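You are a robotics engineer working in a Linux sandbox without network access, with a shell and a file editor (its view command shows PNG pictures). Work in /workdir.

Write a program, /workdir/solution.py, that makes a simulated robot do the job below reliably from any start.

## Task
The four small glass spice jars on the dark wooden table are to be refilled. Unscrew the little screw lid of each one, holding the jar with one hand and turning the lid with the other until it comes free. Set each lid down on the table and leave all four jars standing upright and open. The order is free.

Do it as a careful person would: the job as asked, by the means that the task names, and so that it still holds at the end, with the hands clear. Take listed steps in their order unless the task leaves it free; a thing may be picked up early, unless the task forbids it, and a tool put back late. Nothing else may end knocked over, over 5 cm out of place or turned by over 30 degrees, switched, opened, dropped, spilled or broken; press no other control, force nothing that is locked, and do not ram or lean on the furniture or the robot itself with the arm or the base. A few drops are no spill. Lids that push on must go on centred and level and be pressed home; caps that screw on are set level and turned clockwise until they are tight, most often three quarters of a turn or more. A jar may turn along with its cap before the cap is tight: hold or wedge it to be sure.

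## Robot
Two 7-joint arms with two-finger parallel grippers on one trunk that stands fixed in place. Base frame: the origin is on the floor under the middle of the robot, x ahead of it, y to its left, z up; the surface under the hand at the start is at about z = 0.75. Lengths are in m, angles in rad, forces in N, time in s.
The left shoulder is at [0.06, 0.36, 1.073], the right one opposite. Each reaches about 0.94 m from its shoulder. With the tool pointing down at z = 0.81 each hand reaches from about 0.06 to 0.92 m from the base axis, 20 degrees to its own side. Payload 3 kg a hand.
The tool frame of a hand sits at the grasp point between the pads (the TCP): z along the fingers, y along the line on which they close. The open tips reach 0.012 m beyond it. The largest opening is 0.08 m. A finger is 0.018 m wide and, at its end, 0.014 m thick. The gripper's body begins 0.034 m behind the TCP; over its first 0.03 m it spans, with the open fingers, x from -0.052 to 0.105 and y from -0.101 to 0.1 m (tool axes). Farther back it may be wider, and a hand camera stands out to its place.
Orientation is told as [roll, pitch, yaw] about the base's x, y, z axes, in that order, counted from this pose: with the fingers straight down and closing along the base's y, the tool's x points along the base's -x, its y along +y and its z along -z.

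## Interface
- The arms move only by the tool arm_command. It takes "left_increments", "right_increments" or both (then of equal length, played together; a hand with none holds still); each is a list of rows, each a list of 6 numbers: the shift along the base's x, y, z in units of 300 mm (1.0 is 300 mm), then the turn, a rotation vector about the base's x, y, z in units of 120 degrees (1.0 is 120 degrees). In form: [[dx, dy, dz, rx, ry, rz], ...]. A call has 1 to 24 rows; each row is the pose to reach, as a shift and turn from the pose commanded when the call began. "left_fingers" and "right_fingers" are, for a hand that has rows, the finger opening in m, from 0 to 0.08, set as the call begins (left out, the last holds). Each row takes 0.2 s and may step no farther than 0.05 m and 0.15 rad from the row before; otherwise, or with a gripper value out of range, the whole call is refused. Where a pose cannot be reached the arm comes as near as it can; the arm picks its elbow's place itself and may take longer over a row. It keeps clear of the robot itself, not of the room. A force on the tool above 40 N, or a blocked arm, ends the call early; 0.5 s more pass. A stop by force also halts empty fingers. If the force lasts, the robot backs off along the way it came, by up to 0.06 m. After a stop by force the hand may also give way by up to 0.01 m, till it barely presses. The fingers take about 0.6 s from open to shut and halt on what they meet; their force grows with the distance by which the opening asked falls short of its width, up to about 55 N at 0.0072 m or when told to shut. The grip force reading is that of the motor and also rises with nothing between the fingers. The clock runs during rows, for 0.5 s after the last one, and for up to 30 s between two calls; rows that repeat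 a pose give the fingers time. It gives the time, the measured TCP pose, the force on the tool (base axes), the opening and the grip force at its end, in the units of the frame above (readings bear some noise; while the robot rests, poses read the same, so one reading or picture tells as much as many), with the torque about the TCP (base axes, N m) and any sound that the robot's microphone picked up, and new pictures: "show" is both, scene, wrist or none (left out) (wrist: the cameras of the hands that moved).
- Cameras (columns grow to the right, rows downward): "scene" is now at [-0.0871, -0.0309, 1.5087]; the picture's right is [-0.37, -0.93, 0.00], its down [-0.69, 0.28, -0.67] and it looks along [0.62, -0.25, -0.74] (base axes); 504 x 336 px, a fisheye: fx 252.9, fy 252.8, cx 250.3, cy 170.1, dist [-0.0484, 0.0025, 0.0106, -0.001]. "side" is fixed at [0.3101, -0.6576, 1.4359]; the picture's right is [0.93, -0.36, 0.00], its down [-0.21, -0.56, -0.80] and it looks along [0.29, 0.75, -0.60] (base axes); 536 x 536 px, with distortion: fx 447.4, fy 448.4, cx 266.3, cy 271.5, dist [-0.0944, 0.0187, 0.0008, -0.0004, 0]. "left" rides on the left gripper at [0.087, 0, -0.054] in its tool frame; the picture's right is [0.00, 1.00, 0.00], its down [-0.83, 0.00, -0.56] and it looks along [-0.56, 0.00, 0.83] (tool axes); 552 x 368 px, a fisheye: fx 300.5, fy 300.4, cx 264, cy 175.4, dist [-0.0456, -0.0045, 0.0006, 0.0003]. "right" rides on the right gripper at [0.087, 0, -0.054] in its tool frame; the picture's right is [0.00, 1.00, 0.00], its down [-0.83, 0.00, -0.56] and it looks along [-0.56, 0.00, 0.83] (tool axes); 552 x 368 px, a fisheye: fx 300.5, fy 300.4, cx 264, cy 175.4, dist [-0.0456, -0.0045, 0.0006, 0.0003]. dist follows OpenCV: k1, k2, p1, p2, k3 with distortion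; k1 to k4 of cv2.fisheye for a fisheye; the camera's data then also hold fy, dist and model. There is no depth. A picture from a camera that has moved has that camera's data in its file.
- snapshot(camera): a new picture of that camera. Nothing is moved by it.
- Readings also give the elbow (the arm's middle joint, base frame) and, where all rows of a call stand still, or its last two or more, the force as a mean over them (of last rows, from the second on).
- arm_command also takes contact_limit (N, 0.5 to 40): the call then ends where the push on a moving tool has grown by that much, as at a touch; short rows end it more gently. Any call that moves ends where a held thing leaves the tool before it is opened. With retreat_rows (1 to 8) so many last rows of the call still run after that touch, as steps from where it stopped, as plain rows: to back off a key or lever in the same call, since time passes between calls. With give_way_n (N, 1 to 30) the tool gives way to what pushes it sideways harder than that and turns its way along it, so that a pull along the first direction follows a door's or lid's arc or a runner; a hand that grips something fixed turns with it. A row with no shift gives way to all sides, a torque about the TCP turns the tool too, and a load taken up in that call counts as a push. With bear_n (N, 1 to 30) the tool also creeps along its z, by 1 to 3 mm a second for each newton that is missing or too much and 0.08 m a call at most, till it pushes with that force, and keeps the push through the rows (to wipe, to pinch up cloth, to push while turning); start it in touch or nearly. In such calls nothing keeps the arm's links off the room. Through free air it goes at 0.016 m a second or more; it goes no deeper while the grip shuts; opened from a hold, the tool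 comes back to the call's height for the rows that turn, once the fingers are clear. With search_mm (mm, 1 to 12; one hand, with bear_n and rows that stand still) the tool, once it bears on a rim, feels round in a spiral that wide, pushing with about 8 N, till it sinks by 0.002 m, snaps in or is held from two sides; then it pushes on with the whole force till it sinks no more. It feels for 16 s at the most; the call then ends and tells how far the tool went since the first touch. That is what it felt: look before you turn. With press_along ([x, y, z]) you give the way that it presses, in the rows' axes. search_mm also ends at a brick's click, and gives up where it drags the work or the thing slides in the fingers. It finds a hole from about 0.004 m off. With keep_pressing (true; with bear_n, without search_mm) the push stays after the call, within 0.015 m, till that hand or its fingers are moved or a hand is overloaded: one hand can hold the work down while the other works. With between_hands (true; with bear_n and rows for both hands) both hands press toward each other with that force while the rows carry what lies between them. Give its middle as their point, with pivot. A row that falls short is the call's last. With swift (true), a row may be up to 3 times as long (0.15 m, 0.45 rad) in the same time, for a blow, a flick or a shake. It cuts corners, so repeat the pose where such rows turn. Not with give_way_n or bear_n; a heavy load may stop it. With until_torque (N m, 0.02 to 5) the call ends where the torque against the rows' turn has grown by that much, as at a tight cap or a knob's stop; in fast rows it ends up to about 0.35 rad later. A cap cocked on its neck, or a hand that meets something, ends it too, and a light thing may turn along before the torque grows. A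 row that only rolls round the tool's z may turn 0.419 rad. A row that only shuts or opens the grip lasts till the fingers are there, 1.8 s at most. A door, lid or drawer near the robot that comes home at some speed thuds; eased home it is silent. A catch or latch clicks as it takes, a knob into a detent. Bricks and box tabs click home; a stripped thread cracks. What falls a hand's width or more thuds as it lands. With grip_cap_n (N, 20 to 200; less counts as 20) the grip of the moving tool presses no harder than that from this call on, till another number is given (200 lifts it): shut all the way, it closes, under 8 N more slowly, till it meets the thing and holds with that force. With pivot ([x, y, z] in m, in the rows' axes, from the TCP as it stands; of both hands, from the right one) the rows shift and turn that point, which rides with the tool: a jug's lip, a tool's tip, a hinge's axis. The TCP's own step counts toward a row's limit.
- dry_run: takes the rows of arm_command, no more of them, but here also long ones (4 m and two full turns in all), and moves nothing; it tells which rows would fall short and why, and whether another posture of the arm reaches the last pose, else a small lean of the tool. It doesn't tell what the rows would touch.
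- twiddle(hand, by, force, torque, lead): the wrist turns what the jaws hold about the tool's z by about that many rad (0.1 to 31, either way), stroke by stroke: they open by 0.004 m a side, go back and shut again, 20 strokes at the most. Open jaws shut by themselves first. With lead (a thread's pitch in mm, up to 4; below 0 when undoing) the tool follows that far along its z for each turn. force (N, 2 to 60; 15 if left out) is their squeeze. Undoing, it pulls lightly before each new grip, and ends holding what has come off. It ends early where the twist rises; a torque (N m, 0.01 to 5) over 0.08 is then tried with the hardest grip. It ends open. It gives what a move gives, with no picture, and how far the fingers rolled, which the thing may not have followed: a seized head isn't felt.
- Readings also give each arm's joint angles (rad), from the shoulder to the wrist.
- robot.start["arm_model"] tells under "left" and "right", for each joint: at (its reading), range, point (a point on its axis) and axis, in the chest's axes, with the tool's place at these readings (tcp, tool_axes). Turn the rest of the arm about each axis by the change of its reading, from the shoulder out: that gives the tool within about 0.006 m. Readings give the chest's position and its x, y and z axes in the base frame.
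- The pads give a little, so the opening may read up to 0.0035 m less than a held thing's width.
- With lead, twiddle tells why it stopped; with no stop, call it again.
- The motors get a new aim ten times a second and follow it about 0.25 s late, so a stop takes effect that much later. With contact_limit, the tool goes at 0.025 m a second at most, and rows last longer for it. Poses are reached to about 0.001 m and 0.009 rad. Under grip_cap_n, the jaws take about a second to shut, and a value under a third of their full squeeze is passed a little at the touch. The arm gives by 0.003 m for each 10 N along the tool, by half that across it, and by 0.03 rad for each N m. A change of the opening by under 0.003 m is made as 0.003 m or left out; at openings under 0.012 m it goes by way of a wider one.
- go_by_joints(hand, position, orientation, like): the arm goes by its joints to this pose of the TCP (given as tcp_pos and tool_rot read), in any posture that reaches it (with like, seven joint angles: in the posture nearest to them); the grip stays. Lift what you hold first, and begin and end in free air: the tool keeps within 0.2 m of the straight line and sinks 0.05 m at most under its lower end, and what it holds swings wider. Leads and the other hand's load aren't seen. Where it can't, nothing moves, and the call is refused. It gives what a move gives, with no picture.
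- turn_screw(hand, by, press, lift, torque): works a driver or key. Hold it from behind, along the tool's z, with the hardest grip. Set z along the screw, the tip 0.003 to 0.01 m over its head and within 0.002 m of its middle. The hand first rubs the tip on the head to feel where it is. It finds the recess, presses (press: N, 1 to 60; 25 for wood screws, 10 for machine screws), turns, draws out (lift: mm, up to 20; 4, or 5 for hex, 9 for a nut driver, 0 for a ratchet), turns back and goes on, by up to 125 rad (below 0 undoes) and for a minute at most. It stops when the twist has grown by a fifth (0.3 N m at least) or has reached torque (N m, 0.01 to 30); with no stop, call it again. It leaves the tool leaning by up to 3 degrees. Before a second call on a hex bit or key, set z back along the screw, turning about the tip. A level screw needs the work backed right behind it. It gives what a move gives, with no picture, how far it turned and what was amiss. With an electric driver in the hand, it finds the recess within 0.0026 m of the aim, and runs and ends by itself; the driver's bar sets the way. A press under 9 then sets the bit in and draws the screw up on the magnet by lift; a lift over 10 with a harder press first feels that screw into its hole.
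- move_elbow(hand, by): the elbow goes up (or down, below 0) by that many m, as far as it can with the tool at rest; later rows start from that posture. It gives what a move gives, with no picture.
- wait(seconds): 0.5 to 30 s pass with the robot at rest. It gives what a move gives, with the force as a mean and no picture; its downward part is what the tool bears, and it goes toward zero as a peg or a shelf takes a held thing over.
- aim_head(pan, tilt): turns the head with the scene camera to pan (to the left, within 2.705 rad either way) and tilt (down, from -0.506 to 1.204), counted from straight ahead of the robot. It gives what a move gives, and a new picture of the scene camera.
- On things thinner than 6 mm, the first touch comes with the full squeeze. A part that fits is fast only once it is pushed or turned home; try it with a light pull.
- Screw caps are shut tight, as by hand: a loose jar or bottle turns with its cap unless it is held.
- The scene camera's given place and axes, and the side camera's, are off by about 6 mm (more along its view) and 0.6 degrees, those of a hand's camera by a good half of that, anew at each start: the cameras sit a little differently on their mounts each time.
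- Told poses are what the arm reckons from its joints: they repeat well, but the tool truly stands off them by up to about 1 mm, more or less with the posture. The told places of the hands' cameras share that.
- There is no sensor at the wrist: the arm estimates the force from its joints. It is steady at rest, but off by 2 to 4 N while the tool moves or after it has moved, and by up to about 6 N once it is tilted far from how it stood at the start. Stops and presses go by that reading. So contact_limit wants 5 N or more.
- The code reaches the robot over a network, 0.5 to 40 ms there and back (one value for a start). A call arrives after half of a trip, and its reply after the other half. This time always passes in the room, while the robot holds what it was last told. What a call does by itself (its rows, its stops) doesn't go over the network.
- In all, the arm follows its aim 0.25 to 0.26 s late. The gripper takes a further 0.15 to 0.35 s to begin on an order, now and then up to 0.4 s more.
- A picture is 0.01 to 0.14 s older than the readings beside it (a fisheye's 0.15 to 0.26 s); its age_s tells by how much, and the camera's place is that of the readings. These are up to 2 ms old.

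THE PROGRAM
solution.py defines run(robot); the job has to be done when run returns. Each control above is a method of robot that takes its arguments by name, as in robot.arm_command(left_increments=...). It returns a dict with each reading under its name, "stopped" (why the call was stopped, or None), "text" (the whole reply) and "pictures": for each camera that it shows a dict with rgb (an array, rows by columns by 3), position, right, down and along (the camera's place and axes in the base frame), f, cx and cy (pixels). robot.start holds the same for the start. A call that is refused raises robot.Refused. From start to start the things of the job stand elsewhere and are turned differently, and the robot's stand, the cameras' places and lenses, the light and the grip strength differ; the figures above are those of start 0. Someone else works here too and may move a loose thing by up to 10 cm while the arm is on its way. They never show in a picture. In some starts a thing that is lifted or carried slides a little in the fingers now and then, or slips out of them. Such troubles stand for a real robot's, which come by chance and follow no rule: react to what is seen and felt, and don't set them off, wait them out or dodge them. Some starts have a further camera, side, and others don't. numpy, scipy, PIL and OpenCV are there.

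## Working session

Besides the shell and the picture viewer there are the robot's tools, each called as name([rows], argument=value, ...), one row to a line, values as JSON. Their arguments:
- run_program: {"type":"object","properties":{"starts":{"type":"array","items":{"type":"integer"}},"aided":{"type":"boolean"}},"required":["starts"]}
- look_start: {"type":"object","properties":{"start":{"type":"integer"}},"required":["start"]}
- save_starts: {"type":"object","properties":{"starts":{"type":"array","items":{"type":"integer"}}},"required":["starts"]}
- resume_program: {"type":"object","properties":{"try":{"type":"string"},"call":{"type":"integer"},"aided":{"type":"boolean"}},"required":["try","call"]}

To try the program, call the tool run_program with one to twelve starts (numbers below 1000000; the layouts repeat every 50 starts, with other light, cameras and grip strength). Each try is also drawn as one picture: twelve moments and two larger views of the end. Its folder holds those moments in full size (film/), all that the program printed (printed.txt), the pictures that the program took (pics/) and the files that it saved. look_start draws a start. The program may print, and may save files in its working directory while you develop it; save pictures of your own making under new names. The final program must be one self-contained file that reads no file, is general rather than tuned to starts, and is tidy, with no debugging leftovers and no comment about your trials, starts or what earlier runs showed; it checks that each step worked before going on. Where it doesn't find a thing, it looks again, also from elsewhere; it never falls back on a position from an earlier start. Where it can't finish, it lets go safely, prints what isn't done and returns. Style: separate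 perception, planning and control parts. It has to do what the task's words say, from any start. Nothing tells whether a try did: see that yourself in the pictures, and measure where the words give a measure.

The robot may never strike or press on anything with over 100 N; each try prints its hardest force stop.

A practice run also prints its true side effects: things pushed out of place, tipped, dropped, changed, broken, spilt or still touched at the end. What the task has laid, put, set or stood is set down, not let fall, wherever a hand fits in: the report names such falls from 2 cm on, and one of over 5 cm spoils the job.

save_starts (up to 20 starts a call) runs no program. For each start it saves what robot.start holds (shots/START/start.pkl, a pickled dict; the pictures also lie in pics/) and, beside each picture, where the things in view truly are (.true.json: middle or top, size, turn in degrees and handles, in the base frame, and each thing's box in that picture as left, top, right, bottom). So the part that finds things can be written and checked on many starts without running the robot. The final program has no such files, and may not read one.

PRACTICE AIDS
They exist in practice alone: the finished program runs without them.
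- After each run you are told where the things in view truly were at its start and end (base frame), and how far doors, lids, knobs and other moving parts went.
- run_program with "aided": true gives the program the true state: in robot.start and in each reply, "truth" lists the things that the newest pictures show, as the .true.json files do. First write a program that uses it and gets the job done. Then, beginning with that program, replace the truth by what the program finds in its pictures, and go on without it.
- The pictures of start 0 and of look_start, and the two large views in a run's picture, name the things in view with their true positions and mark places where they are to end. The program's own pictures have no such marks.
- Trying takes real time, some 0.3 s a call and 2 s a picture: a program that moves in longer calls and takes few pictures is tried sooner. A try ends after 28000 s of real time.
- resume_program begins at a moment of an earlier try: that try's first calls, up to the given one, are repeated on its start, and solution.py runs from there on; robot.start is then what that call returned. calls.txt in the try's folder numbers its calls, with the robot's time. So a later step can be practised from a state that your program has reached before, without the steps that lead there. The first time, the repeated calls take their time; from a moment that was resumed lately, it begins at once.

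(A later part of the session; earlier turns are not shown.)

```bash
cd /workdir/dev && wc -l p*.py && cat build.sh && cat p0_head.py p1_view.py p2_lids.py
```

```text
  236 p0_head.py
   65 p1_view.py
  209 p2_lids.py
   80 p3_table.py
  293 p5_plan.py
  119 p6_control.py
  212 p7_job.py
 1214 total
cd /workdir/dev; cat p[0-9]_*.py $1 > ../solution.py; python3 -c "import ast;ast.parse(open('/workdir/solution.py').read())"; wc -l ../solution.py
"""Unscrew the four spice jars and set their lids down on the table.

One hand, held level with its camera up, grips a jar where it stands. The other hand, leaning
away from it, turns the lid in strokes until a light pull lifts it, and sets it down nearby.
A jar that both hands cannot get at is first moved to a place where they can.

Parts: models of the things and the robot, perception, planning, control, the job.
"""
import contextlib
import functools
import heapq
import itertools
from dataclasses import dataclass, field, replace

import cv2
import numpy as np
from scipy import ndimage, optimize
from scipy.spatial.transform import Rotation

# ======================================================================================
# Models of the things and of the robot
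# ======================================================================================

HANDS = ("left", "right")
OTHER = {"left": "right", "right": "left"}
SIDE = {"left": 1.0, "right": -1.0}
UP = np.array([0.0, 0.0, 1.0])

TABLE_Z = 0.75
JAR_COUNT = 4
JAR_RADIUS = 0.0215
JAR_TOP = TABLE_Z + 0.103
NECK_RADIUS = 0.017
SPICE_TOP = TABLE_Z + 0.065
LID_RADIUS = 0.0195
LID_HEIGHT = 0.018
LAID_LID_TOP = TABLE_Z + LID_HEIGHT
CRATE_TOP = TABLE_Z + 0.105
PUMPKIN_TOP = TABLE_Z + 0.18

FULL_OPENING = 0.08
FINGERS_DOWN = np.diag([-1.0, 1.0, -1.0])


def turn(axis, angle):
    """Rotation matrices about the x (0), y (1) or z (2) axis."""
    angle = np.asarray(angle, float)
    i, j = (axis + 1) % 3, (axis + 2) % 3
    matrix = np.zeros(angle.shape + (3, 3))
    matrix[..., axis, axis] = 1.0
    matrix[..., i, i] = matrix[..., j, j] = np.cos(angle)
    matrix[..., j, i] = np.sin(angle)
    matrix[..., i, j] = -np.sin(angle)
    return matrix


def attitude(heading, lean=0.0, roll=0.0):
    """Tool axes with the fingers swung up from straight down by `lean`, toward `heading` (degrees)."""
    heading, lean, roll = np.radians([heading, lean, roll])
    return turn(2, heading) @ turn(1, -lean) @ FINGERS_DOWN @ turn(2, roll)


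def direction(heading):
    return np.array([np.cos(np.radians(heading)), np.sin(np.radians(heading)), 0.0])


def at_height(xy, z):
    xy = np.asarray(xy, float)[..., :2]
    return np.concatenate([xy, np.full(xy.shape[:-1] + (1,), z)], axis=-1)


def distance(a, b):
    return np.linalg.norm(np.asarray(a)[..., :2] - np.asarray(b)[..., :2], axis=-1)


def sphere_row(start, end, radius, count):
    return np.column_stack([np.linspace(start, end, count), np.full(count, radius)])


def hand_spheres(opening):
    """The gripper as spheres (x, y, z, radius) in the tool frame."""
    parts = [sphere_row([0, -0.08, -0.065], [0, 0.08, -0.065], 0.024, 9),
             sphere_row([0, -0.075, -0.09], [0, 0.075, -0.09], 0.028, 7),
             sphere_row([0, -0.07, -0.128], [0, 0.07, -0.128], 0.027, 5),
             sphere_row([-0.039, 0, -0.052], [-0.039, 0, -0.072], 0.017, 3),
             sphere_row([0.04, 0, -0.091], [0.07, 0, -0.078], 0.008, 3),
             sphere_row([0.093, 0, -0.066], [0.093, 0, -0.066], 0.02, 1)]
    for side in (-1, 1):
        pad = opening / 2
        parts += [sphere_row([side * 0.009, -0.09, -0.047], [side * 0.009, 0.09, -0.047], 0.013, 11),
                  sphere_row([0, side * (pad + 0.006), 0.003], [0, side * (pad + 0.006), -0.005], 0.011, 2),
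                  sphere_row([0, side * (pad + 0.014), -0.017], [0, side * (pad + 0.015), -0.03], 0.013, 2)]
    return np.vstack(parts)


def place_hand(position, axes, opening):
    spheres = hand_spheres(opening)
    return np.column_stack([position + spheres[:, :3] @ axes.T, spheres[:, 3]])


class Arm:
    """Kinematics and shape of one arm. Points are given for the arm stretched straight up."""

    ELBOW = np.array([0.0825, 0.0, 0.316])
    WRIST = np.array([0.0, 0.0, 0.7])
    TOOL = np.array([-0.088, 0.0, 0.907])
    PIVOTS = (np.zeros(3), np.zeros(3), np.zeros(3), ELBOW, WRIST, WRIST, TOOL)
    AXES = (2, 1, 2, 1, 2, 1, 2)
    LINKS = {
        0: np.vstack([sphere_row([0, 0, -0.28], [0, 0, -0.06], 0.07, 4),
                      sphere_row([0, -0.065, 0], [0, 0.065, 0], 0.064, 3)]),
        2: np.vstack([sphere_row([0, 0, 0.08], [0, 0, 0.24], 0.062, 4),
                      sphere_row([0.04, 0, 0.28], [0.04, 0, 0.28], 0.065, 1)]),
        3: np.vstack([sphere_row([0.0825, -0.055, 0.316], [0.0825, 0.055, 0.316], 0.06, 3),
                      sphere_row([0.04, 0, 0.36], [0, 0, 0.41], 0.064, 2)]),
        4: np.vstack([sphere_row([0, 0, 0.45], [0, 0.01, 0.52], 0.058, 3),
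                      sphere_row([0, 0.055, 0.56], [0, 0.09, 0.64], 0.04, 3),
                      sphere_row([0, 0.04, 0.7], [0, 0.075, 0.7], 0.056, 2)]),
        5: np.vstack([sphere_row([0, 0, 0.7], [-0.045, 0, 0.69], 0.053, 2),
                      sphere_row([-0.088, 0, 0.66], [-0.088, 0, 0.78], 0.047, 6)]),
    }
    UPPER_ARM = slice(0, 12)
    WRIST_AND_HAND = slice(23, None)
    MOVING = slice(7, None)

    def __init__(self, start, hand):
        model = start["arm_model"][hand]
        self.shoulder = np.add(model["point"][0], start["chest position"])
        self.limits = np.array(model["range"])
        self.mirror = np.sign(model["axis"][0][2])
        self.signs = np.where(np.array(self.AXES) == 2, self.mirror, 1.0)

    def frames(self, joints):
        joints = np.atleast_2d(joints) * self.signs
        axes = np.tile(np.eye(3), (len(joints), 1, 1))
        origin = np.tile(self.shoulder, (len(joints), 1))
        frames = []
        for pivot, axis, angle in zip(self.PIVOTS, self.AXES, joints.T):
            step = turn(axis, angle)
            origin = origin + np.einsum("nij,nj->ni", axes, pivot - step @ pivot)
            axes = axes @ step
            frames.append((axes, origin))
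        return frames

    def tool(self, joints):
        axes, origin = self.frames(joints)[-1]
        return axes @ self.TOOL + origin, axes

    def spheres(self, joints, opening=FULL_OPENING):
        """Spheres (posture, sphere, xyzr) that cover the arm and its hand."""
        frames = self.frames(joints)
        links = {k: spheres * [1, self.mirror, 1, 1] for k, spheres in self.LINKS.items()}
        links[6] = hand_spheres(opening) + np.append(self.TOOL, 0)
        parts = []
        for k, spheres in links.items():
            axes, origin = frames[k]
            centres = spheres[:, :3] @ axes.transpose(0, 2, 1) + origin[:, None]
            radii = np.broadcast_to(spheres[:, 3:], centres.shape[:2] + (1,))
            parts.append(np.concatenate([centres, radii], axis=2))
        return np.concatenate(parts, axis=1)

    def margin(self, joints):
        """How far a posture is from the nearest joint limit, or from a stretched elbow."""
        to_limit = np.minimum(joints - self.limits[:, 0], self.limits[:, 1] - joints).min(-1)
        return np.minimum(to_limit, joints[..., 3] - 0.55)

    def postures(self, position, axes, samples=120):
        """Postures that reach a tool pose, in closed form for a sweep of the last joint."""
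        q7 = np.linspace(*self.limits[6], samples) * self.signs[6]
        link6 = axes @ turn(2, -q7)
        wrist = position + link6 @ (self.WRIST - self.TOOL)
        reach = np.einsum("nji,nj->ni", link6, self.shoulder - wrist)
        forearm = self.WRIST - self.ELBOW
        upper, fore = np.linalg.norm(self.ELBOW), np.linalg.norm(forearm)
        cosine = (upper ** 2 + fore ** 2 - (reach ** 2).sum(1)) / (2 * upper * fore)
        q4 = (np.pi - np.arccos(np.clip(cosine, -1, 1))
              + np.arctan2(self.ELBOW[0], self.ELBOW[2]) + np.arctan2(self.ELBOW[0], forearm[2]))
        bent = turn(1, -q4) @ -self.ELBOW - forearm
        sine = -reach[:, 1] / bent[:, 0]
        valid = (np.abs(cosine) < 1) & (np.abs(sine) < 1)
        found = []
        for q5 in (np.arcsin(np.clip(sine, -1, 1)), np.pi - np.arcsin(np.clip(sine, -1, 1))):
            q6 = np.arctan2(bent[:, 0] * np.cos(q5), bent[:, 2]) - np.arctan2(reach[:, 0], reach[:, 2])
            link3 = link6 @ turn(1, -q6) @ turn(2, -q5) @ turn(1, -q4)
            for s in (1, -1):
                q1 = np.arctan2(s * link3[:, 1, 2], s * link3[:, 0, 2])
                q2 = s * np.arccos(np.clip(link3[:, 2, 2], -1, 1))
                q3 = np.arctan2(s * link3[:, 2, 1], -s * link3[:, 2, 0])
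                found.append((np.column_stack([q1, q2, q3, q4, q5, q6, q7]) * self.signs)[valid])
        middle = self.limits.mean(1)
        joints = (np.vstack(found) - middle + np.pi) % (2 * np.pi) - np.pi + middle
        return joints[self.margin(joints) > 0]

    def step_toward(self, joints, position, axes):
        """One damped least-squares step of several postures toward a pose, and the error before it."""
        frames = self.frames(joints)
        tool_axes, origin = frames[-1]
        tool = tool_axes @ self.TOOL + origin
        twist = Rotation.from_matrix(axes @ tool_axes.transpose(0, 2, 1)).as_rotvec()
        error = np.hstack([position - tool, 0.3 * twist])
        jacobian = np.empty((len(joints), 6, 7))
        for k, (link_axes, link_origin) in enumerate(frames):
            axis = link_axes[:, :, self.AXES[k]] * self.signs[k]
            jacobian[:, :3, k] = np.cross(axis, tool - link_axes @ self.PIVOTS[k] - link_origin)
            jacobian[:, 3:, k] = 0.3 * axis
        transposed = jacobian.transpose(0, 2, 1)
        weights = np.linalg.solve(jacobian @ transposed + 1e-4 * np.eye(6), error[..., None])
        return joints + (transposed @ weights)[..., 0], np.linalg.norm(error, axis=1)

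    def follow(self, joints, poses):
        """Postures (start, pose, joint) along poses when the joints move least, and which starts keep up."""
        joints = np.atleast_2d(joints)
        path, keeps_up = [], np.ones(len(joints), bool)
        for position, axes in poses:
            before = joints
            for _ in range(3):
                joints, error = self.step_toward(joints, position, axes)
            keeps_up &= (error < 0.002) & (np.abs(joints - before).max(1) < 0.6)
            path.append(joints)
        return np.stack(path, axis=1), keeps_up


def between(start, end, step=0.04, angle_step=0.25):
    """Poses along the straight way from one pose to another, without the first."""
    shift = end[0] - start[0]
    twist = Rotation.from_matrix(end[1] @ start[1].T).as_rotvec()
    count = int(np.ceil(max(np.linalg.norm(shift) / step, np.linalg.norm(twist) / angle_step, 1)))
    return [(start[0] + shift * k / count, Rotation.from_rotvec(twist * k / count).as_matrix() @ start[1])
            for k in range(1, count + 1)]


def along(poses, step=0.04, angle_step=0.25):
    """Poses along the straight ways that join several poses, without the first."""
    return [pose for start, end in zip(poses, poses[1:]) for pose in between(start, end, step, angle_step)]


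# ======================================================================================
# Perception
# ======================================================================================

class View:
    """A picture with its camera, and with the pixels that the robot covers."""

    def __init__(self, camera, picture, robot_spheres, mount_error=None):
        self.camera = camera
        self.picture = picture
        self.told_position = np.array(picture["position"], float)
        told_axes = np.array([picture["right"], picture["down"], picture["along"]], float)
        self.told_axes = Rotation.from_matrix(told_axes).as_matrix()
        self.correct(np.zeros(6) if mount_error is None else mount_error)
        self.rgb = np.asarray(picture["rgb"], np.float32)
        self.uncovered = self._uncovered(robot_spheres)

    def correct(self, mount_error):
        """Apply the camera's mounting error: a shift and a turn in its own axes."""
        self.position = self.told_position + mount_error[:3] @ self.told_axes
        self.axes = Rotation.from_rotvec(mount_error[3:]).as_matrix() @ self.told_axes

    def project(self, points):
        x, y, z = np.moveaxis((points - self.position) @ self.axes.T, -1, 0)
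        radius = np.hypot(x, y) + 1e-12
        angle = np.minimum(np.arctan2(radius, z), 1.4)
        k = self.picture.get("dist", (0, 0, 0, 0))
        scale = angle * np.polyval([k[3], k[2], k[1], k[0], 1.0], angle ** 2) / radius
        return np.stack([self.picture["cx"] + self.picture["f"] * x * scale,
                         self.picture["cy"] + self.picture.get("fy", self.picture["f"]) * y * scale], axis=-1)

    def sample(self, image, pixels):
        flat = pixels.reshape(-1, pixels.shape[-2], 2).astype(np.float32)
        values = cv2.remap(image, flat[..., 0], flat[..., 1], cv2.INTER_LINEAR)
        return values.reshape(pixels.shape[:-1] + image.shape[2:])

    def sees(self, points):
        return self.sample(self.uncovered, self.project(np.atleast_2d(points))) > 0.99

    def paint_spheres(self, image, spheres, value, extra_pixels=0):
        offsets = spheres[:, :3] - self.position
        ranges = np.linalg.norm(offsets, axis=1)
        ahead = (offsets @ self.axes[2] > 0.3 * ranges) & (ranges > 1.3 * spheres[:, 3])
        for sphere, reach in zip(spheres[ahead], ranges[ahead]):
            radius = 1.1 * self.picture["f"] * np.arcsin(sphere[3] / reach) + extra_pixels
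            cv2.circle(image, tuple(int(v) for v in self.project(sphere[:3])), int(radius), value, -1)

    def _uncovered(self, robot_spheres):
        rows, columns = np.indices(self.rgb.shape[:2])
        off_axis = np.hypot(columns - self.picture["cx"], rows - self.picture["cy"]) / self.picture["f"]
        uncovered = (off_axis < 0.95).astype(np.float32)
        self.paint_spheres(uncovered, robot_spheres, 0.0, extra_pixels=4)
        return uncovered

    def tints(self, blur):
        """Brightness, redness, and the yellowness that the table's wood lacks; all logarithmic."""
        red, green, blue = np.moveaxis(np.log(cv2.GaussianBlur(self.rgb, (0, 0), blur) + 8.0), -1, 0)
        return red, red - green, green - blue - 0.6 * (red - green)

    def lid_likeness(self, blur, colour_cap=np.inf):
        """Lids are brighter and yellower than whatever lies around them."""
        brightness, redness, yellowness = self.tints(blur)
        return brightness + np.minimum(0.35 * redness + 0.9 * yellowness, colour_cap)


class Grid:
    """Square cells over a rectangle of the base frame's x and y."""

    def __init__(self, low, high, cell):
        self.low, self.cell = np.array(low, float), cell
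        axes = [np.arange(a, b, cell) for a, b in zip(low, high)]
        self.points = np.stack(np.meshgrid(*axes, indexing="ij"), axis=-1)
        self.shape = self.points.shape[:2]

    @classmethod
    def around(cls, xy, reach, cell):
        return cls(np.asarray(xy)[:2] - reach, np.asarray(xy)[:2] + reach + cell / 2, cell)

    def index(self, xy):
        cells = np.rint((np.asarray(xy)[..., :2] - self.low) / self.cell).astype(int)
        return tuple(np.moveaxis(np.clip(cells, 0, np.subtract(self.shape, 1)), -1, 0))

    def peaks(self, score, least, apart):
        """The local maxima of a score as (score, xy), the best first."""
        highest = ndimage.maximum_filter(score, 2 * int(apart / self.cell) + 1)
        cells = np.argwhere((score == highest) & (score > least))
        return sorted(((score[i, j], self.points[i, j]) for i, j in cells), key=lambda peak: -peak[0])


WORK_AREA = (0.2, -0.6), (1.05, 0.75)


def ring(count):
    angles = np.arange(count) * 2 * np.pi / count
    return np.column_stack([np.cos(angles), np.sin(angles)])


def lid_scores(view, grid, top):
    """For each cell, how well a lid with its top at that height stands out on all sides; NaN if unseen."""
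    planes = [view.project(at_height(grid.points, z)) for z in (top, top - LID_HEIGHT)]
    upper = view.sample(view.lid_likeness(0.7, colour_cap=0.6), planes[0])
    lower = view.sample(view.lid_likeness(0.7), planes[1])
    away = grid.points - view.position[:2]
    pixel = np.hypot(np.linalg.norm(away, axis=-1), view.position[2] - top).mean() / view.picture["f"]
    gap = float(np.clip(1.8 * pixel, 0.0035, 0.007))

    def shifted(image, offset):
        matrix = np.float32([[1, 0, offset[1] / grid.cell], [0, 1, offset[0] / grid.cell]])
        return cv2.warpAffine(image, matrix, image.shape[::-1], flags=cv2.INTER_LINEAR | cv2.WARP_INVERSE_MAP,
                              borderMode=cv2.BORDER_REPLICATE)

    contrasts = []
    for outward in ring(16):
        inner, outer = outward * (LID_RADIUS - gap), outward * (LID_RADIUS + gap)
        top_edge = np.minimum(shifted(upper, inner), shifted(upper, 0.4 * inner)) - shifted(upper, outer)
        bottom_edge = shifted(lower, inner) - shifted(lower, outer)
        contrasts.append(np.tanh(np.where(away @ outward > 0, top_edge, bottom_edge)))
    score = np.sort(contrasts, axis=0)[2:10].mean(0)
    seen = ndimage.minimum_filter(view.sample(view.uncovered, planes[0]), int(2 * LID_RADIUS / grid.cell)) > 0.99
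    return np.where(seen, score, np.nan)


def lid_outline(view, centre):
    """Points on the outline of a lid whose top has this centre: their pixels and outward normals."""
    away = centre[:2] - view.position[:2]
    start = np.arctan2(away[1], away[0])
    grazing = np.arccos(np.clip(-LID_RADIUS / max(np.linalg.norm(away), 1e-6), -1, 1))
    far = np.linspace(-grazing, grazing, 26)[1:-1]
    near = np.linspace(grazing, 2 * np.pi - grazing, 12)[1:-1]
    sides = np.repeat([-grazing, grazing], 4)
    angles = start + np.concatenate([far, near, sides])
    depths = np.concatenate([np.full(len(far), 0.0008), np.full(len(near), LID_HEIGHT),
                             np.tile(np.linspace(0.003, LID_HEIGHT - 0.002, 4), 2)])
    outward = np.column_stack([np.cos(angles), np.sin(angles), np.zeros(len(angles))])
    points = centre + LID_RADIUS * outward - np.outer(depths, UP)
    tangents = np.cross(UP, outward)
    tangents[-len(sides):] = UP
    pixels = view.project(points)
    normals = (view.project(points + 1e-4 * tangents) - pixels)[:, ::-1] * [1, -1]
    normals /= np.linalg.norm(normals, axis=1, keepdims=True) + 1e-12
    normals *= np.sign((normals * (view.project(points + 1e-4 * outward) - pixels)).sum(1))[:, None]
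    return points - centre, pixels, normals


def fit_lid(view, xy, top):
    """Fit a lid's outline to the edges near it. Gives the centre of its top and the share of edges met."""
    likeness = view.lid_likeness(0.6)
    centre = at_height(xy, top)
    per_mm = 0.001 * view.picture["f"] / np.linalg.norm(centre - view.position)
    for search_mm in (4.0, 2.5, 1.5, 1.5):
        offsets, pixels, normals = lid_outline(view, centre)
        reach = max(search_mm * per_mm, 2.0)
        steps = np.linspace(-reach, reach, 41)
        probes = pixels[:, None] + steps[:, None] * normals[:, None]
        drop = view.sample(likeness, probes - normals[:, None]) - view.sample(likeness, probes + normals[:, None])
        drop = ndimage.gaussian_filter1d(drop, 0.4 / (steps[1] - steps[0]), axis=1, mode="nearest")
        best = drop.argmax(1)
        weights = np.clip(drop.max(1) / 0.25, 0, 1) * (best > 0) * (best < len(steps) - 1)
        edges = pixels + steps[best, None] * normals
        tolerance = max(0.5, 0.4 * per_mm)

        def misses(point):
            return ((view.project(point + offsets) - edges) * normals).sum(1) / tolerance

        def residuals(point):
            return np.append(weights * misses(point), (point[2] - top) / 0.003)

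        centre = optimize.least_squares(residuals, centre, loss="soft_l1", x_scale=0.001).x
    return centre, float(np.mean((weights > 0.3) & (np.abs(misses(centre)) < 2)))


@dataclass(eq=False)
class Sighting:
    """The centre of a lid's top as one picture shows it."""
    view: View
    ray: np.ndarray
    top: float
    quality: float

    def place(self, top=None):
        """Where the lid is, or where it would be with its top at another height."""
        ray = self.ray @ self.view.axes
        return (self.view.position + ray * ((top or self.top) - self.view.position[2]) / ray[2])[:2]

    def miss(self, xy):
        """The angle, as a small vector, by which the ray passes a lid at that place."""
        toward = self.view.axes @ (at_height(xy, self.top) - self.view.position)
        return toward / np.linalg.norm(toward) - self.ray


def sight_lids(view, top, grid, allowed):
    """The lids with their tops at that height that a view shows in the allowed cells, the clearest first."""
    score = np.where(allowed, np.nan_to_num(lid_scores(view, grid, top), nan=-1.0), -1.0)
    found = []
    for contrast, xy in grid.peaks(score, 0.1, 0.009)[:12]:
        centre, support = fit_lid(view, xy, top)
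        toward = (centre - view.position) / np.linalg.norm(centre - view.position)
        if support > 0.6 and abs(centre[2] - top) < 0.03 and toward[2] < -0.4:
            found.append(Sighting(view, view.axes @ toward, top, contrast * support ** 2))
    distinct = []
    for sighting in sorted(found, key=lambda s: -s.quality):
        if all(distance(sighting.place(), other.place()) > 2 * LID_RADIUS for other in distinct):
            distinct.append(sighting)
    return distinct


def group_sightings(sightings):
    """Sightings from different views, grouped by the lid that they show."""
    groups = []
    for sighting in sorted(sightings, key=lambda s: -s.quality):
        open_groups = [group for group in groups if all(s.view is not sighting.view for s in group)]
        gaps = [distance(np.mean([s.place() for s in group], axis=0), sighting.place()) for group in open_groups]
        if gaps and min(gaps) < 0.04:
            open_groups[int(np.argmin(gaps))].append(sighting)
        else:
            groups.append([sighting])
    return groups


def find_lids(views, table):
    """The lids on jars and on the table, each as its sightings. Where two claim a sighting, the clearer has it."""
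    grid = Grid(*WORK_AREA, 0.003)
    allowed = table.may_carry(grid.points, -0.01, -0.01)
    groups = [group for top in (JAR_TOP, LAID_LID_TOP)
              for group in group_sightings([s for view in views for s in sight_lids(view, top, grid, allowed)])]
    tracks = []
    for group in sorted(groups, key=lambda group: -sum(s.quality for s in group)):
        claimed = [s for track in tracks for s in track]
        own = [s for s in group if not any(s.view is c.view and distance(s.place(), c.place(s.top)) < LID_RADIUS
                                           for c in claimed)]
        if sum(s.quality for s in own) > 0.3:
            tracks.append(own)
    return tracks


class Calibration:
    """How the cameras sit on their mounts, learnt from lids that were seen at rest from several poses."""

    HAND_SPREAD = np.array([0.002, 0.002, 0.003, 0.004, 0.004, 0.004])
    RAY_NOISE = 0.0015

    def __init__(self):
        self.errors = {camera: np.zeros(6) for camera in HANDS + ("scene",)}
        self.spread = np.array([self.HAND_SPREAD, self.HAND_SPREAD, 2 * self.HAND_SPREAD])
        self.tracks = []

    def misses(self, track, xy):
        weights = [1 / np.hypot(self.RAY_NOISE, 0.0005 / np.linalg.norm(at_height(xy, s.top) - s.view.position))
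                   for s in track]
        return np.concatenate([weight * s.miss(xy) for weight, s in zip(weights, track)])

    def locate(self, track):
        """The place that best explains the sightings of one lid."""
        return optimize.least_squares(lambda xy: self.misses(track, xy), track[-1].place(),
                                      loss="soft_l1", x_scale=0.001).x

    def learn(self, tracks):
        """Adjust the mounting errors and the lids' places together, over these tracks and the earlier ones."""
        self.tracks += [track for track in tracks if not any(track is known for known in self.tracks)]
        tracks = [track for track in self.tracks if len(track) > 1]
        views = {sighting.view for track in tracks for sighting in track}

        def residuals(unknowns):
            self.errors = dict(zip(self.errors, unknowns[:18].reshape(3, 6) * self.spread))
            for view in views:
                view.correct(self.errors[view.camera])
            places = unknowns[18:].reshape(-1, 2) / 1000
            return np.concatenate([unknowns[:18]] + [self.misses(*pair) for pair in zip(tracks, places)])

        guess = [(np.array(list(self.errors.values())) / self.spread).ravel()]
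        guess += [1000 * track[-1].place() for track in tracks]
        residuals(optimize.least_squares(residuals, np.concatenate(guess), loss="soft_l1", f_scale=2.0, max_nfev=12).x)
```

```bash
cd /workdir/dev && cat p3_table.py p5_plan.py
```

```text
class Table:
    """The table's outline and the fixed things on it: the crates, and the tall pumpkin."""

    IN_FRONT = np.array([0.56, 0.03])

    def __init__(self, views):
        self.grid = Grid((0.1, -0.75), (1.25, 0.9), 0.005)
        self.from_edge = self._outline(views)
        self.pumpkin = self._pumpkin(next(view for view in views if view.camera == "scene"))
        self.from_crates = self._crates(views)

    def _tints_from_above(self, view, z):
        """The tints on a level plane, counted from those of the wood, and what is seen of the plane."""
        pixels = view.project(at_height(self.grid.points, z))
        seen = view.sample(view.uncovered, pixels) > 0.99
        middle = seen & (np.abs(self.grid.points - self.IN_FRONT) < [0.15, 0.22]).all(-1)
        tints = [ndimage.gaussian_filter(view.sample(tint, pixels), 0.8) for tint in view.tints(0.8)]
        return [tint - np.median(tint[middle if middle.any() else seen]) for tint in tints] + [seen]

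    def _outline(self, views):
        """Fit the front and side edges of the wood. Gives each cell's distance inward from them."""
        votes, voters = 0.0, 1e-6
        for view in views:
            brightness, redness, _, seen = self._tints_from_above(view, TABLE_Z)
            votes = votes + seen * np.clip((redness + 0.2 * brightness + 0.17) / 0.06, -1, 1)
            voters = voters + seen
        wood = votes / voters

        def edge(offsets, band):
            bins = np.rint(offsets[band] / self.grid.cell).astype(int)
            values, bins = wood[band][bins >= 0], bins[bins >= 0]
            profile = np.bincount(bins, values) / np.maximum(np.bincount(bins), 20)
            step = -ndimage.gaussian_filter1d(profile, 2.0, order=1)
            first = np.argmax((step > 0.6 * step.max()) & (step == ndimage.maximum_filter1d(step, 9)))
            return step[first], first * self.grid.cell

        fits = []
        for angle in np.radians(np.arange(-25, 25.1, 0.5)):
            ahead, aside = np.moveaxis((self.grid.points - self.IN_FRONT) @ turn(2, angle)[:2, :2], -1, 0)
            a, front = edge(-ahead, np.abs(aside) < 0.25)
            (b, right), (c, left) = (edge(sign * aside, np.abs(ahead - 0.05) < 0.16) for sign in (-1, 1))
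            fits.append((a + b + c, np.minimum.reduce([ahead + front, aside + right, left - aside])))
        return max(fits, key=lambda fit: fit[0])[1]

    def _pumpkin(self, scene):
        """The pumpkin as an upright cylinder (x, y, radius, top), from its outline at half its height."""
        _, redness, yellowness, seen = self._tints_from_above(scene, TABLE_Z + 0.075)
        orange = np.minimum(redness, yellowness).clip(0, 0.3) * (seen & (self.from_edge > -0.03))
        orange = ndimage.gaussian_filter(orange, 0.04 / self.grid.cell)
        from_core = distance(self.grid.points, self.grid.points.reshape(-1, 2)[orange.argmax()])
        coloured = ndimage.binary_closing((yellowness > 0.13) & (from_core < 0.17), iterations=2)
        depth = ndimage.distance_transform_edt(ndimage.binary_fill_holes(coloured)) * self.grid.cell
        if orange.max() < 0.1 or depth.max() < 0.06:
            return np.empty((0, 4))
        return np.array([[*self.grid.points[depth > 0.7 * depth.max()].mean(0), depth.max() + 0.005, PUMPKIN_TOP]])

    def _crates(self, views):
        """Each cell's distance from the broad patches where no view shows bare wood."""
        taken = self.from_edge > 0.01
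        for view in views:
            _, redness, yellowness, seen = self._tints_from_above(view, TABLE_Z)
            bare = seen & (yellowness < 0.085) & (yellowness > -0.12) & (redness < 0.3) & (redness > -0.17)
            taken &= ~ndimage.binary_opening(bare, iterations=2)
        for x, y, radius, _ in self.pumpkin:
            taken &= distance(self.grid.points, [x, y]) > radius + 0.01
        disc = np.hypot(*np.mgrid[-8:9, -8:9]) <= 8.3
        broad = ndimage.binary_dilation(ndimage.binary_opening(taken, disc), iterations=4) & taken
        if not broad.any():
            return np.ones(self.grid.shape)
        return ndimage.distance_transform_edt(~broad) * self.grid.cell

    def may_carry(self, xy, from_edge=0.0, from_things=0.005):
        """Whether places lie on the bare table, so far from its edges and from the fixed things."""
        cells = self.grid.index(xy)
        free = (self.from_edge[cells] > from_edge) & (self.from_crates[cells] > from_things)
        for x, y, radius, _ in self.pumpkin:
            free &= distance(xy, [x, y]) > radius + from_things
        return free


# ======================================================================================
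# Planning
# ======================================================================================

HOVER_Z = TABLE_Z + 0.25
HOLD_Z = TABLE_Z + 0.063
HOLD_OPENING = 0.07
HOLD_STANDOFF = 0.035
LID_OPENING = 0.056
LID_GRIP_DEPTH = 0.003
LID_CARRY_Z = JAR_TOP + 0.033
JAR_LIFT = 0.012
STROKE = 80.0
NO_SPHERES = np.empty((0, 4))


def padded(spheres):
    """Spheres with a safety margin: a small one on the hand, a larger one on the arm's links."""
    radii = spheres[..., 3:]
    return np.concatenate([spheres[..., :3], radii + np.maximum(0.35 * (radii - 0.015), 0.002)], axis=-1)


def gaps_between(spheres, others):
    a, b = spheres[..., :3], others[..., :3]
    squares = (a ** 2).sum(-1)[..., None] + (b ** 2).sum(-1)[..., None, :] - 2 * a @ np.swapaxes(b, -1, -2)
    return np.sqrt(np.abs(squares)) - spheres[..., 3:] - others[..., None, :, 3]


def gaps_to_posts(spheres, posts):
    """Gaps (..., sphere, post) to upright cylinders (x, y, radius, top) that stand on the table."""
    aside = distance(spheres[..., None, :], posts) - posts[:, 2]
    above = spheres[..., 2:3] - posts[:, 3]
    return np.hypot(aside.clip(0), above.clip(0)) - spheres[..., 3:]


def as_posts(places, top):
    return np.array([[x, y, JAR_RADIUS + 0.006, top + 0.004] for x, y in places]).reshape(-1, 4)


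@dataclass
class Room:
    """Everything that an arm has to keep clear of."""
    table: Table
    jars: list
    lids: list
    robot: np.ndarray

    HALF_WIDTH = 0.68
    HEAD_MAST = np.array([[-0.12, 0.0, 0.1, 1.7]])

    def without(self, thing):
        return replace(self, jars=[xy for xy in self.jars if xy is not thing],
                       lids=[xy for xy in self.lids if xy is not thing])

    def beside(self, arm, joints, opening=FULL_OPENING):
        return replace(self, robot=padded(arm.spheres(joints, opening)[0]))

    def clearance(self, spheres):
        """The least gap between each set of spheres and the things on the table."""
        spheres = padded(spheres)
        posts = np.vstack([as_posts(self.jars, JAR_TOP), as_posts(self.lids, LAID_LID_TOP),
                           self.table.pumpkin + [0, 0, 0.012, 0.01], self.HEAD_MAST])
        from_crates = self.table.from_crates[self.table.grid.index(spheres)] - 0.015
        to_crates = np.hypot(from_crates.clip(0), (spheres[..., 2] - CRATE_TOP).clip(0)) - spheres[..., 3]
        return np.minimum(gaps_to_posts(spheres, posts).min(-1), to_crates).min(-1)

    def admits(self, arm, joints, opening=FULL_OPENING):
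        """Whether all these postures keep off the things, the table, the walls and the robot itself."""
        spheres = arm.spheres(joints, opening)
        moving = padded(spheres[:, Arm.MOVING])
        return bool((moving[..., 2] - moving[..., 3]).min() > TABLE_Z
                    and (np.abs(moving[..., 1]) + moving[..., 3]).max() < self.HALF_WIDTH
                    and self.clearance(spheres[:, Arm.MOVING]).min() > 0
                    and gaps_between(moving, self.robot).min(initial=1.0) > 0
                    and gaps_between(spheres[:, Arm.WRIST_AND_HAND], spheres[:, Arm.UPPER_ARM]).min() > 0.03)

    def spots(self, spacing, from_edge, from_things):
        """Places on the bare table with so much room around them."""
        places = Grid(*WORK_AREA, spacing).points.reshape(-1, 2)
        free = self.table.may_carry(places, from_edge, from_things)
        for xy in self.jars + self.lids:
            free &= distance(places, xy) > JAR_RADIUS + from_things
        return places[free]


@dataclass
class Reach:
    """One arm's way: by its joints to the first pose, and from there straight from pose to pose."""
    hand: str
    poses: list
    postures: np.ndarray


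@dataclass
class Opening:
    """How one jar is opened where it stands."""
    jar: np.ndarray
    heading: float
    holder: Reach
    turner: Reach
    swept: np.ndarray


@dataclass
class Transfer:
    """How a jar or a loose lid is taken by its top and set down at the end of a route."""
    top: float
    route: list
    reach: Reach


def hold_poses(xy, heading):
    """Above, before and around the jar's body, with the hand level and its camera up."""
    axes = attitude(heading, 88.0, 180.0)
    back = -direction(heading)
    return [(at_height(xy, z) + offset * back, axes)
            for z, offset in ((HOVER_Z, HOLD_STANDOFF), (HOLD_Z, HOLD_STANDOFF), (HOLD_Z, 0.002))]


def turn_poses(xy, heading):
    """High and close above the lid, and on it as a stroke begins and ends, leaning away from the holder."""
    begin, end = (attitude(heading + 180.0 + sweep, 18.0) for sweep in (-STROKE / 2, STROKE / 2))
    grip = at_height(xy, JAR_TOP - LID_GRIP_DEPTH)
    away = direction(heading)
    return [(at_height(xy, HOVER_Z) + 0.04 * away, begin), (grip + 0.05 * UP + 0.015 * away, begin),
            (grip, begin), (grip, end)]


def shortest_routes(grid, cost, start):
    """For each cell that can be reached from a place, the cell before it on the cheapest route."""
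    first = tuple(int(i) for i in grid.index(start))
    before, frontier = {}, [(0.0, first, None)]
    steps = [(i, j, np.hypot(i, j)) for i in (-1, 0, 1) for j in (-1, 0, 1) if i or j]
    while frontier:
        spent, cell, source = heapq.heappop(frontier)
        if cell in before:
            continue
        before[cell] = source
        for i, j, length in steps:
            near = (cell[0] + i, cell[1] + j)
            inside = 0 <= near[0] < grid.shape[0] and 0 <= near[1] < grid.shape[1]
            if inside and near not in before and np.isfinite(cost[near]):
                heapq.heappush(frontier, (spent + length * cost[near], near, cell))
    return before


def in_the_way(places, top, reserved):
    """Whether a thing at each of these places would stand where the arms have to go later."""
    return gaps_to_posts(reserved, as_posts(places, top)).min(0, initial=1.0) < 0.01


class Planner:
    """Finds ways for the arms from their resting postures."""

    def __init__(self, arms, resting):
        self.arms, self.resting = arms, resting

    @staticmethod
    def awkwardness(xy):
        """How far places lie outside the patch where both arms work with ease."""
        return np.linalg.norm((np.abs(xy - np.array([0.52, 0.0])) - [0.08, 0.17]).clip(0), axis=-1)

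    def with_other_at_rest(self, room, hand):
        return room.beside(self.arms[OTHER[hand]], self.resting[OTHER[hand]])

    def can_swing(self, hand, start, end, room):
        return room.admits(self.arms[hand], np.linspace(start, end, 24))

    def can_follow(self, hand, joints, poses, room):
        """Whether the arm can go on from a posture straight through the poses, and from there back to rest."""
        arm = self.arms[hand]
        (position,), (axes,) = arm.tool(joints)
        (path,), (keeps_up,) = arm.follow(joints, along([(position, axes)] + poses))
        return bool(keeps_up and arm.margin(path).min() > 0.1 and room.admits(arm, path, LID_OPENING)
                    and self.can_swing(hand, path[-1], self.resting[hand], room))

    def reach(self, hand, poses, room, opening):
        """The most natural posture from which the arm follows the poses, or None."""
        arm = self.arms[hand]
        starts = arm.postures(*poses[0], samples=48)
        starts = starts[arm.margin(starts) > 0.15]
        if not len(starts):
            return None
        paths, keeps_up = arm.follow(starts, poses[:1] + along(poses))
        margins = arm.margin(paths).min(1)
        effort = np.linalg.norm(starts - self.resting[hand], axis=1) - 3 * np.minimum(margins, 0.5)
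        for k in np.argsort(effort):
            if (keeps_up[k] and margins[k] > 0.15 and room.admits(arm, paths[k], opening)
                    and self.can_swing(hand, self.resting[hand], starts[k], room)):
                return Reach(hand, poses, paths[k])
        return None

    def opening(self, jar, room):
        """A way to open a jar where it stands, or None."""
        around = room.without(jar)
        choices = []
        for heading in np.arange(-150.0, 151.0, 10.0):
            hands = [place_hand(*pose, HOLD_OPENING) for pose in hold_poses(jar, heading)[1:]]
            hands += [place_hand(*pose, LID_OPENING) for pose in along(turn_poses(jar, heading)[1:])]
            gap = around.clearance(np.vstack(hands))
            for hand in HANDS:
                if gap > 0 and -SIDE[hand] * heading >= -30:
                    awkward = abs(heading + 75 * SIDE[hand]) / 90 - SIDE[hand] * jar[1]
                    choices.append((awkward - 40 * min(gap, 0.025), hand, heading))
        for _, hand, heading in sorted(choices):
            holder = self.reach(hand, hold_poses(jar, heading), self.with_other_at_rest(around, hand), HOLD_OPENING)
            if holder is None:
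                continue
            held = around.beside(self.arms[hand], holder.postures[-1], 2 * JAR_RADIUS)
            turner = self.reach(OTHER[hand], turn_poses(jar, heading), held, LID_OPENING)
            if turner and self.lid_way(turner.hand, turner.postures[-1], replace(held, jars=room.jars), NO_SPHERES):
                swept = np.vstack([self.arms[way.hand].spheres(way.postures)[:, Arm.MOVING].reshape(-1, 4)
                                   for way in (holder, turner)])
                return Opening(jar, heading, holder, turner, padded(swept[swept[:, 2] - swept[:, 3] < JAR_TOP + 0.03]))
        return None

    def lid_way(self, hand, joints, room, reserved):
        """Poses that take a freed lid up, across and down to a nearby place on the table, or None."""
        (start,), (axes,) = self.arms[hand].tool(joints)
        places = room.spots(0.02, 0.05, 0.045)
        places = places[distance(places, start) < 0.35]
        near_edge = (0.12 - room.table.from_edge[room.table.grid.index(places)]).clip(0)
        cost = distance(places, start) + 2 * near_edge + 0.5 * in_the_way(places, LAID_LID_TOP, reserved)
        choices = []
        for sweep in (0.0, -0.7, -1.4, 0.7):
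            turned = turn(2, sweep) @ axes
            shape = place_hand(LAID_LID_TOP * UP, turned, LID_OPENING)
            hands = shape + np.pad(places, ((0, 0), (0, 2)))[:, None]
            free = (room.clearance(hands) > 0.006) & (gaps_between(hands, room.robot).min((1, 2), initial=1.0) > 0.01)
            choices += [(c + 0.02 * abs(sweep), xy, turned) for c, xy in zip(cost[free], places[free])]
        for _, xy, turned in sorted(choices, key=lambda choice: choice[0])[:60]:
            poses = [(at_height(start, LID_CARRY_Z), axes)]
            poses += [(at_height(xy, z), turned) for z in (LID_CARRY_Z, LAID_LID_TOP + 0.012, HOVER_Z)]
            if self.can_follow(hand, joints, poses, room):
                return poses[:3]
        return None

    def transfer(self, thing, top, room, targets, suits):
        """A way to take a thing, low over the table, to the first of the targets that suits, or None."""
        around = room.without(thing)
        grip_z = top - LID_GRIP_DEPTH
        grips = []
        for heading, lean in itertools.product(np.arange(-180.0, 180.0, 20.0), (0.0, 20.0, -20.0, 35.0)):
            axes = attitude(heading, lean)
            gap = around.clearance(place_hand(at_height(thing, grip_z), axes, LID_OPENING))
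            for hand in HANDS:
                arm = self.arms[hand]
                if gap > 0 and (arm.margin(arm.postures(at_height(thing, grip_z), axes, 48)) > 0.15).any():
                    awkward = abs(heading) / 120 + abs(lean) / 50 + 2 * distance(thing, arm.shoulder)
                    grips.append((awkward - 50 * min(gap, 0.02), hand, axes))
        for _, hand, axes in sorted(grips, key=lambda grip: grip[0])[:30]:
            for route in itertools.islice(self._routes(thing, top, axes, around, targets, suits), 2):
                poses = [(at_height(thing, HOVER_Z), axes)]
                poses += [(at_height(xy, grip_z + JAR_LIFT), axes) for xy in route]
                poses += [(at_height(route[-1], HOVER_Z), axes)]
                reach = self.reach(hand, poses, self.with_other_at_rest(around, hand), 2 * LID_RADIUS)
                if reach:
                    return Transfer(top, route, reach)
        return None

    def _routes(self, thing, top, axes, room, targets, suits):
        """Routes between the other things to the targets that suit, in the targets' order."""
        grid = Grid.around(thing, 0.5, 0.01)
        load = sphere_row([0, 0, TABLE_Z + JAR_LIFT], [0, 0, top], JAR_RADIUS, 2)
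        shape = np.vstack([place_hand((top - LID_GRIP_DEPTH) * UP, axes, LID_OPENING), load])
        over_table = room.table.may_carry(grid.points, 0.01, -0.01)
        gaps = np.full(grid.shape, -1.0)
        gaps[over_table] = room.clearance(shape + np.pad(grid.points[over_table], ((0, 0), (0, 2)))[:, None])
        passable = gaps >= min(0.002, gaps[grid.index(thing)])
        before = shortest_routes(grid, np.where(passable, 1 + 400 * (0.025 - gaps).clip(0), np.inf), thing)
        for target in targets:
            cell = tuple(int(i) for i in grid.index(target))
            if cell in before and gaps[cell] > 0.006 and distance(target, thing) < 0.49 and suits(tuple(target)):
                cells = [cell]
                while before[cells[-1]]:
                    cells.append(before[cells[-1]])
                yield [thing] + [grid.points[cell] for cell in cells[-3:0:-2]] + [target]

    def relocation(self, jar, room, reserved):
        """A way to move a jar to where it can be opened without hindering the others, or None."""
        around = room.without(jar)
        places = around.spots(0.04, 0.07, 0.07)
        places = places[distance(places, jar) > 0.02]
        cost = distance(places, jar) + 3 * self.awkwardness(places) + in_the_way(places, JAR_TOP, reserved)

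        @functools.cache
        def can_be_opened(target):
            nearby = target + np.vstack([[0.0, 0.0], 0.012 * ring(3)])
            return all(self.opening(xy, replace(around, jars=around.jars + [xy])) for xy in nearby)

        return self.transfer(jar, JAR_TOP, room, places[np.argsort(cost)], can_be_opened)
```

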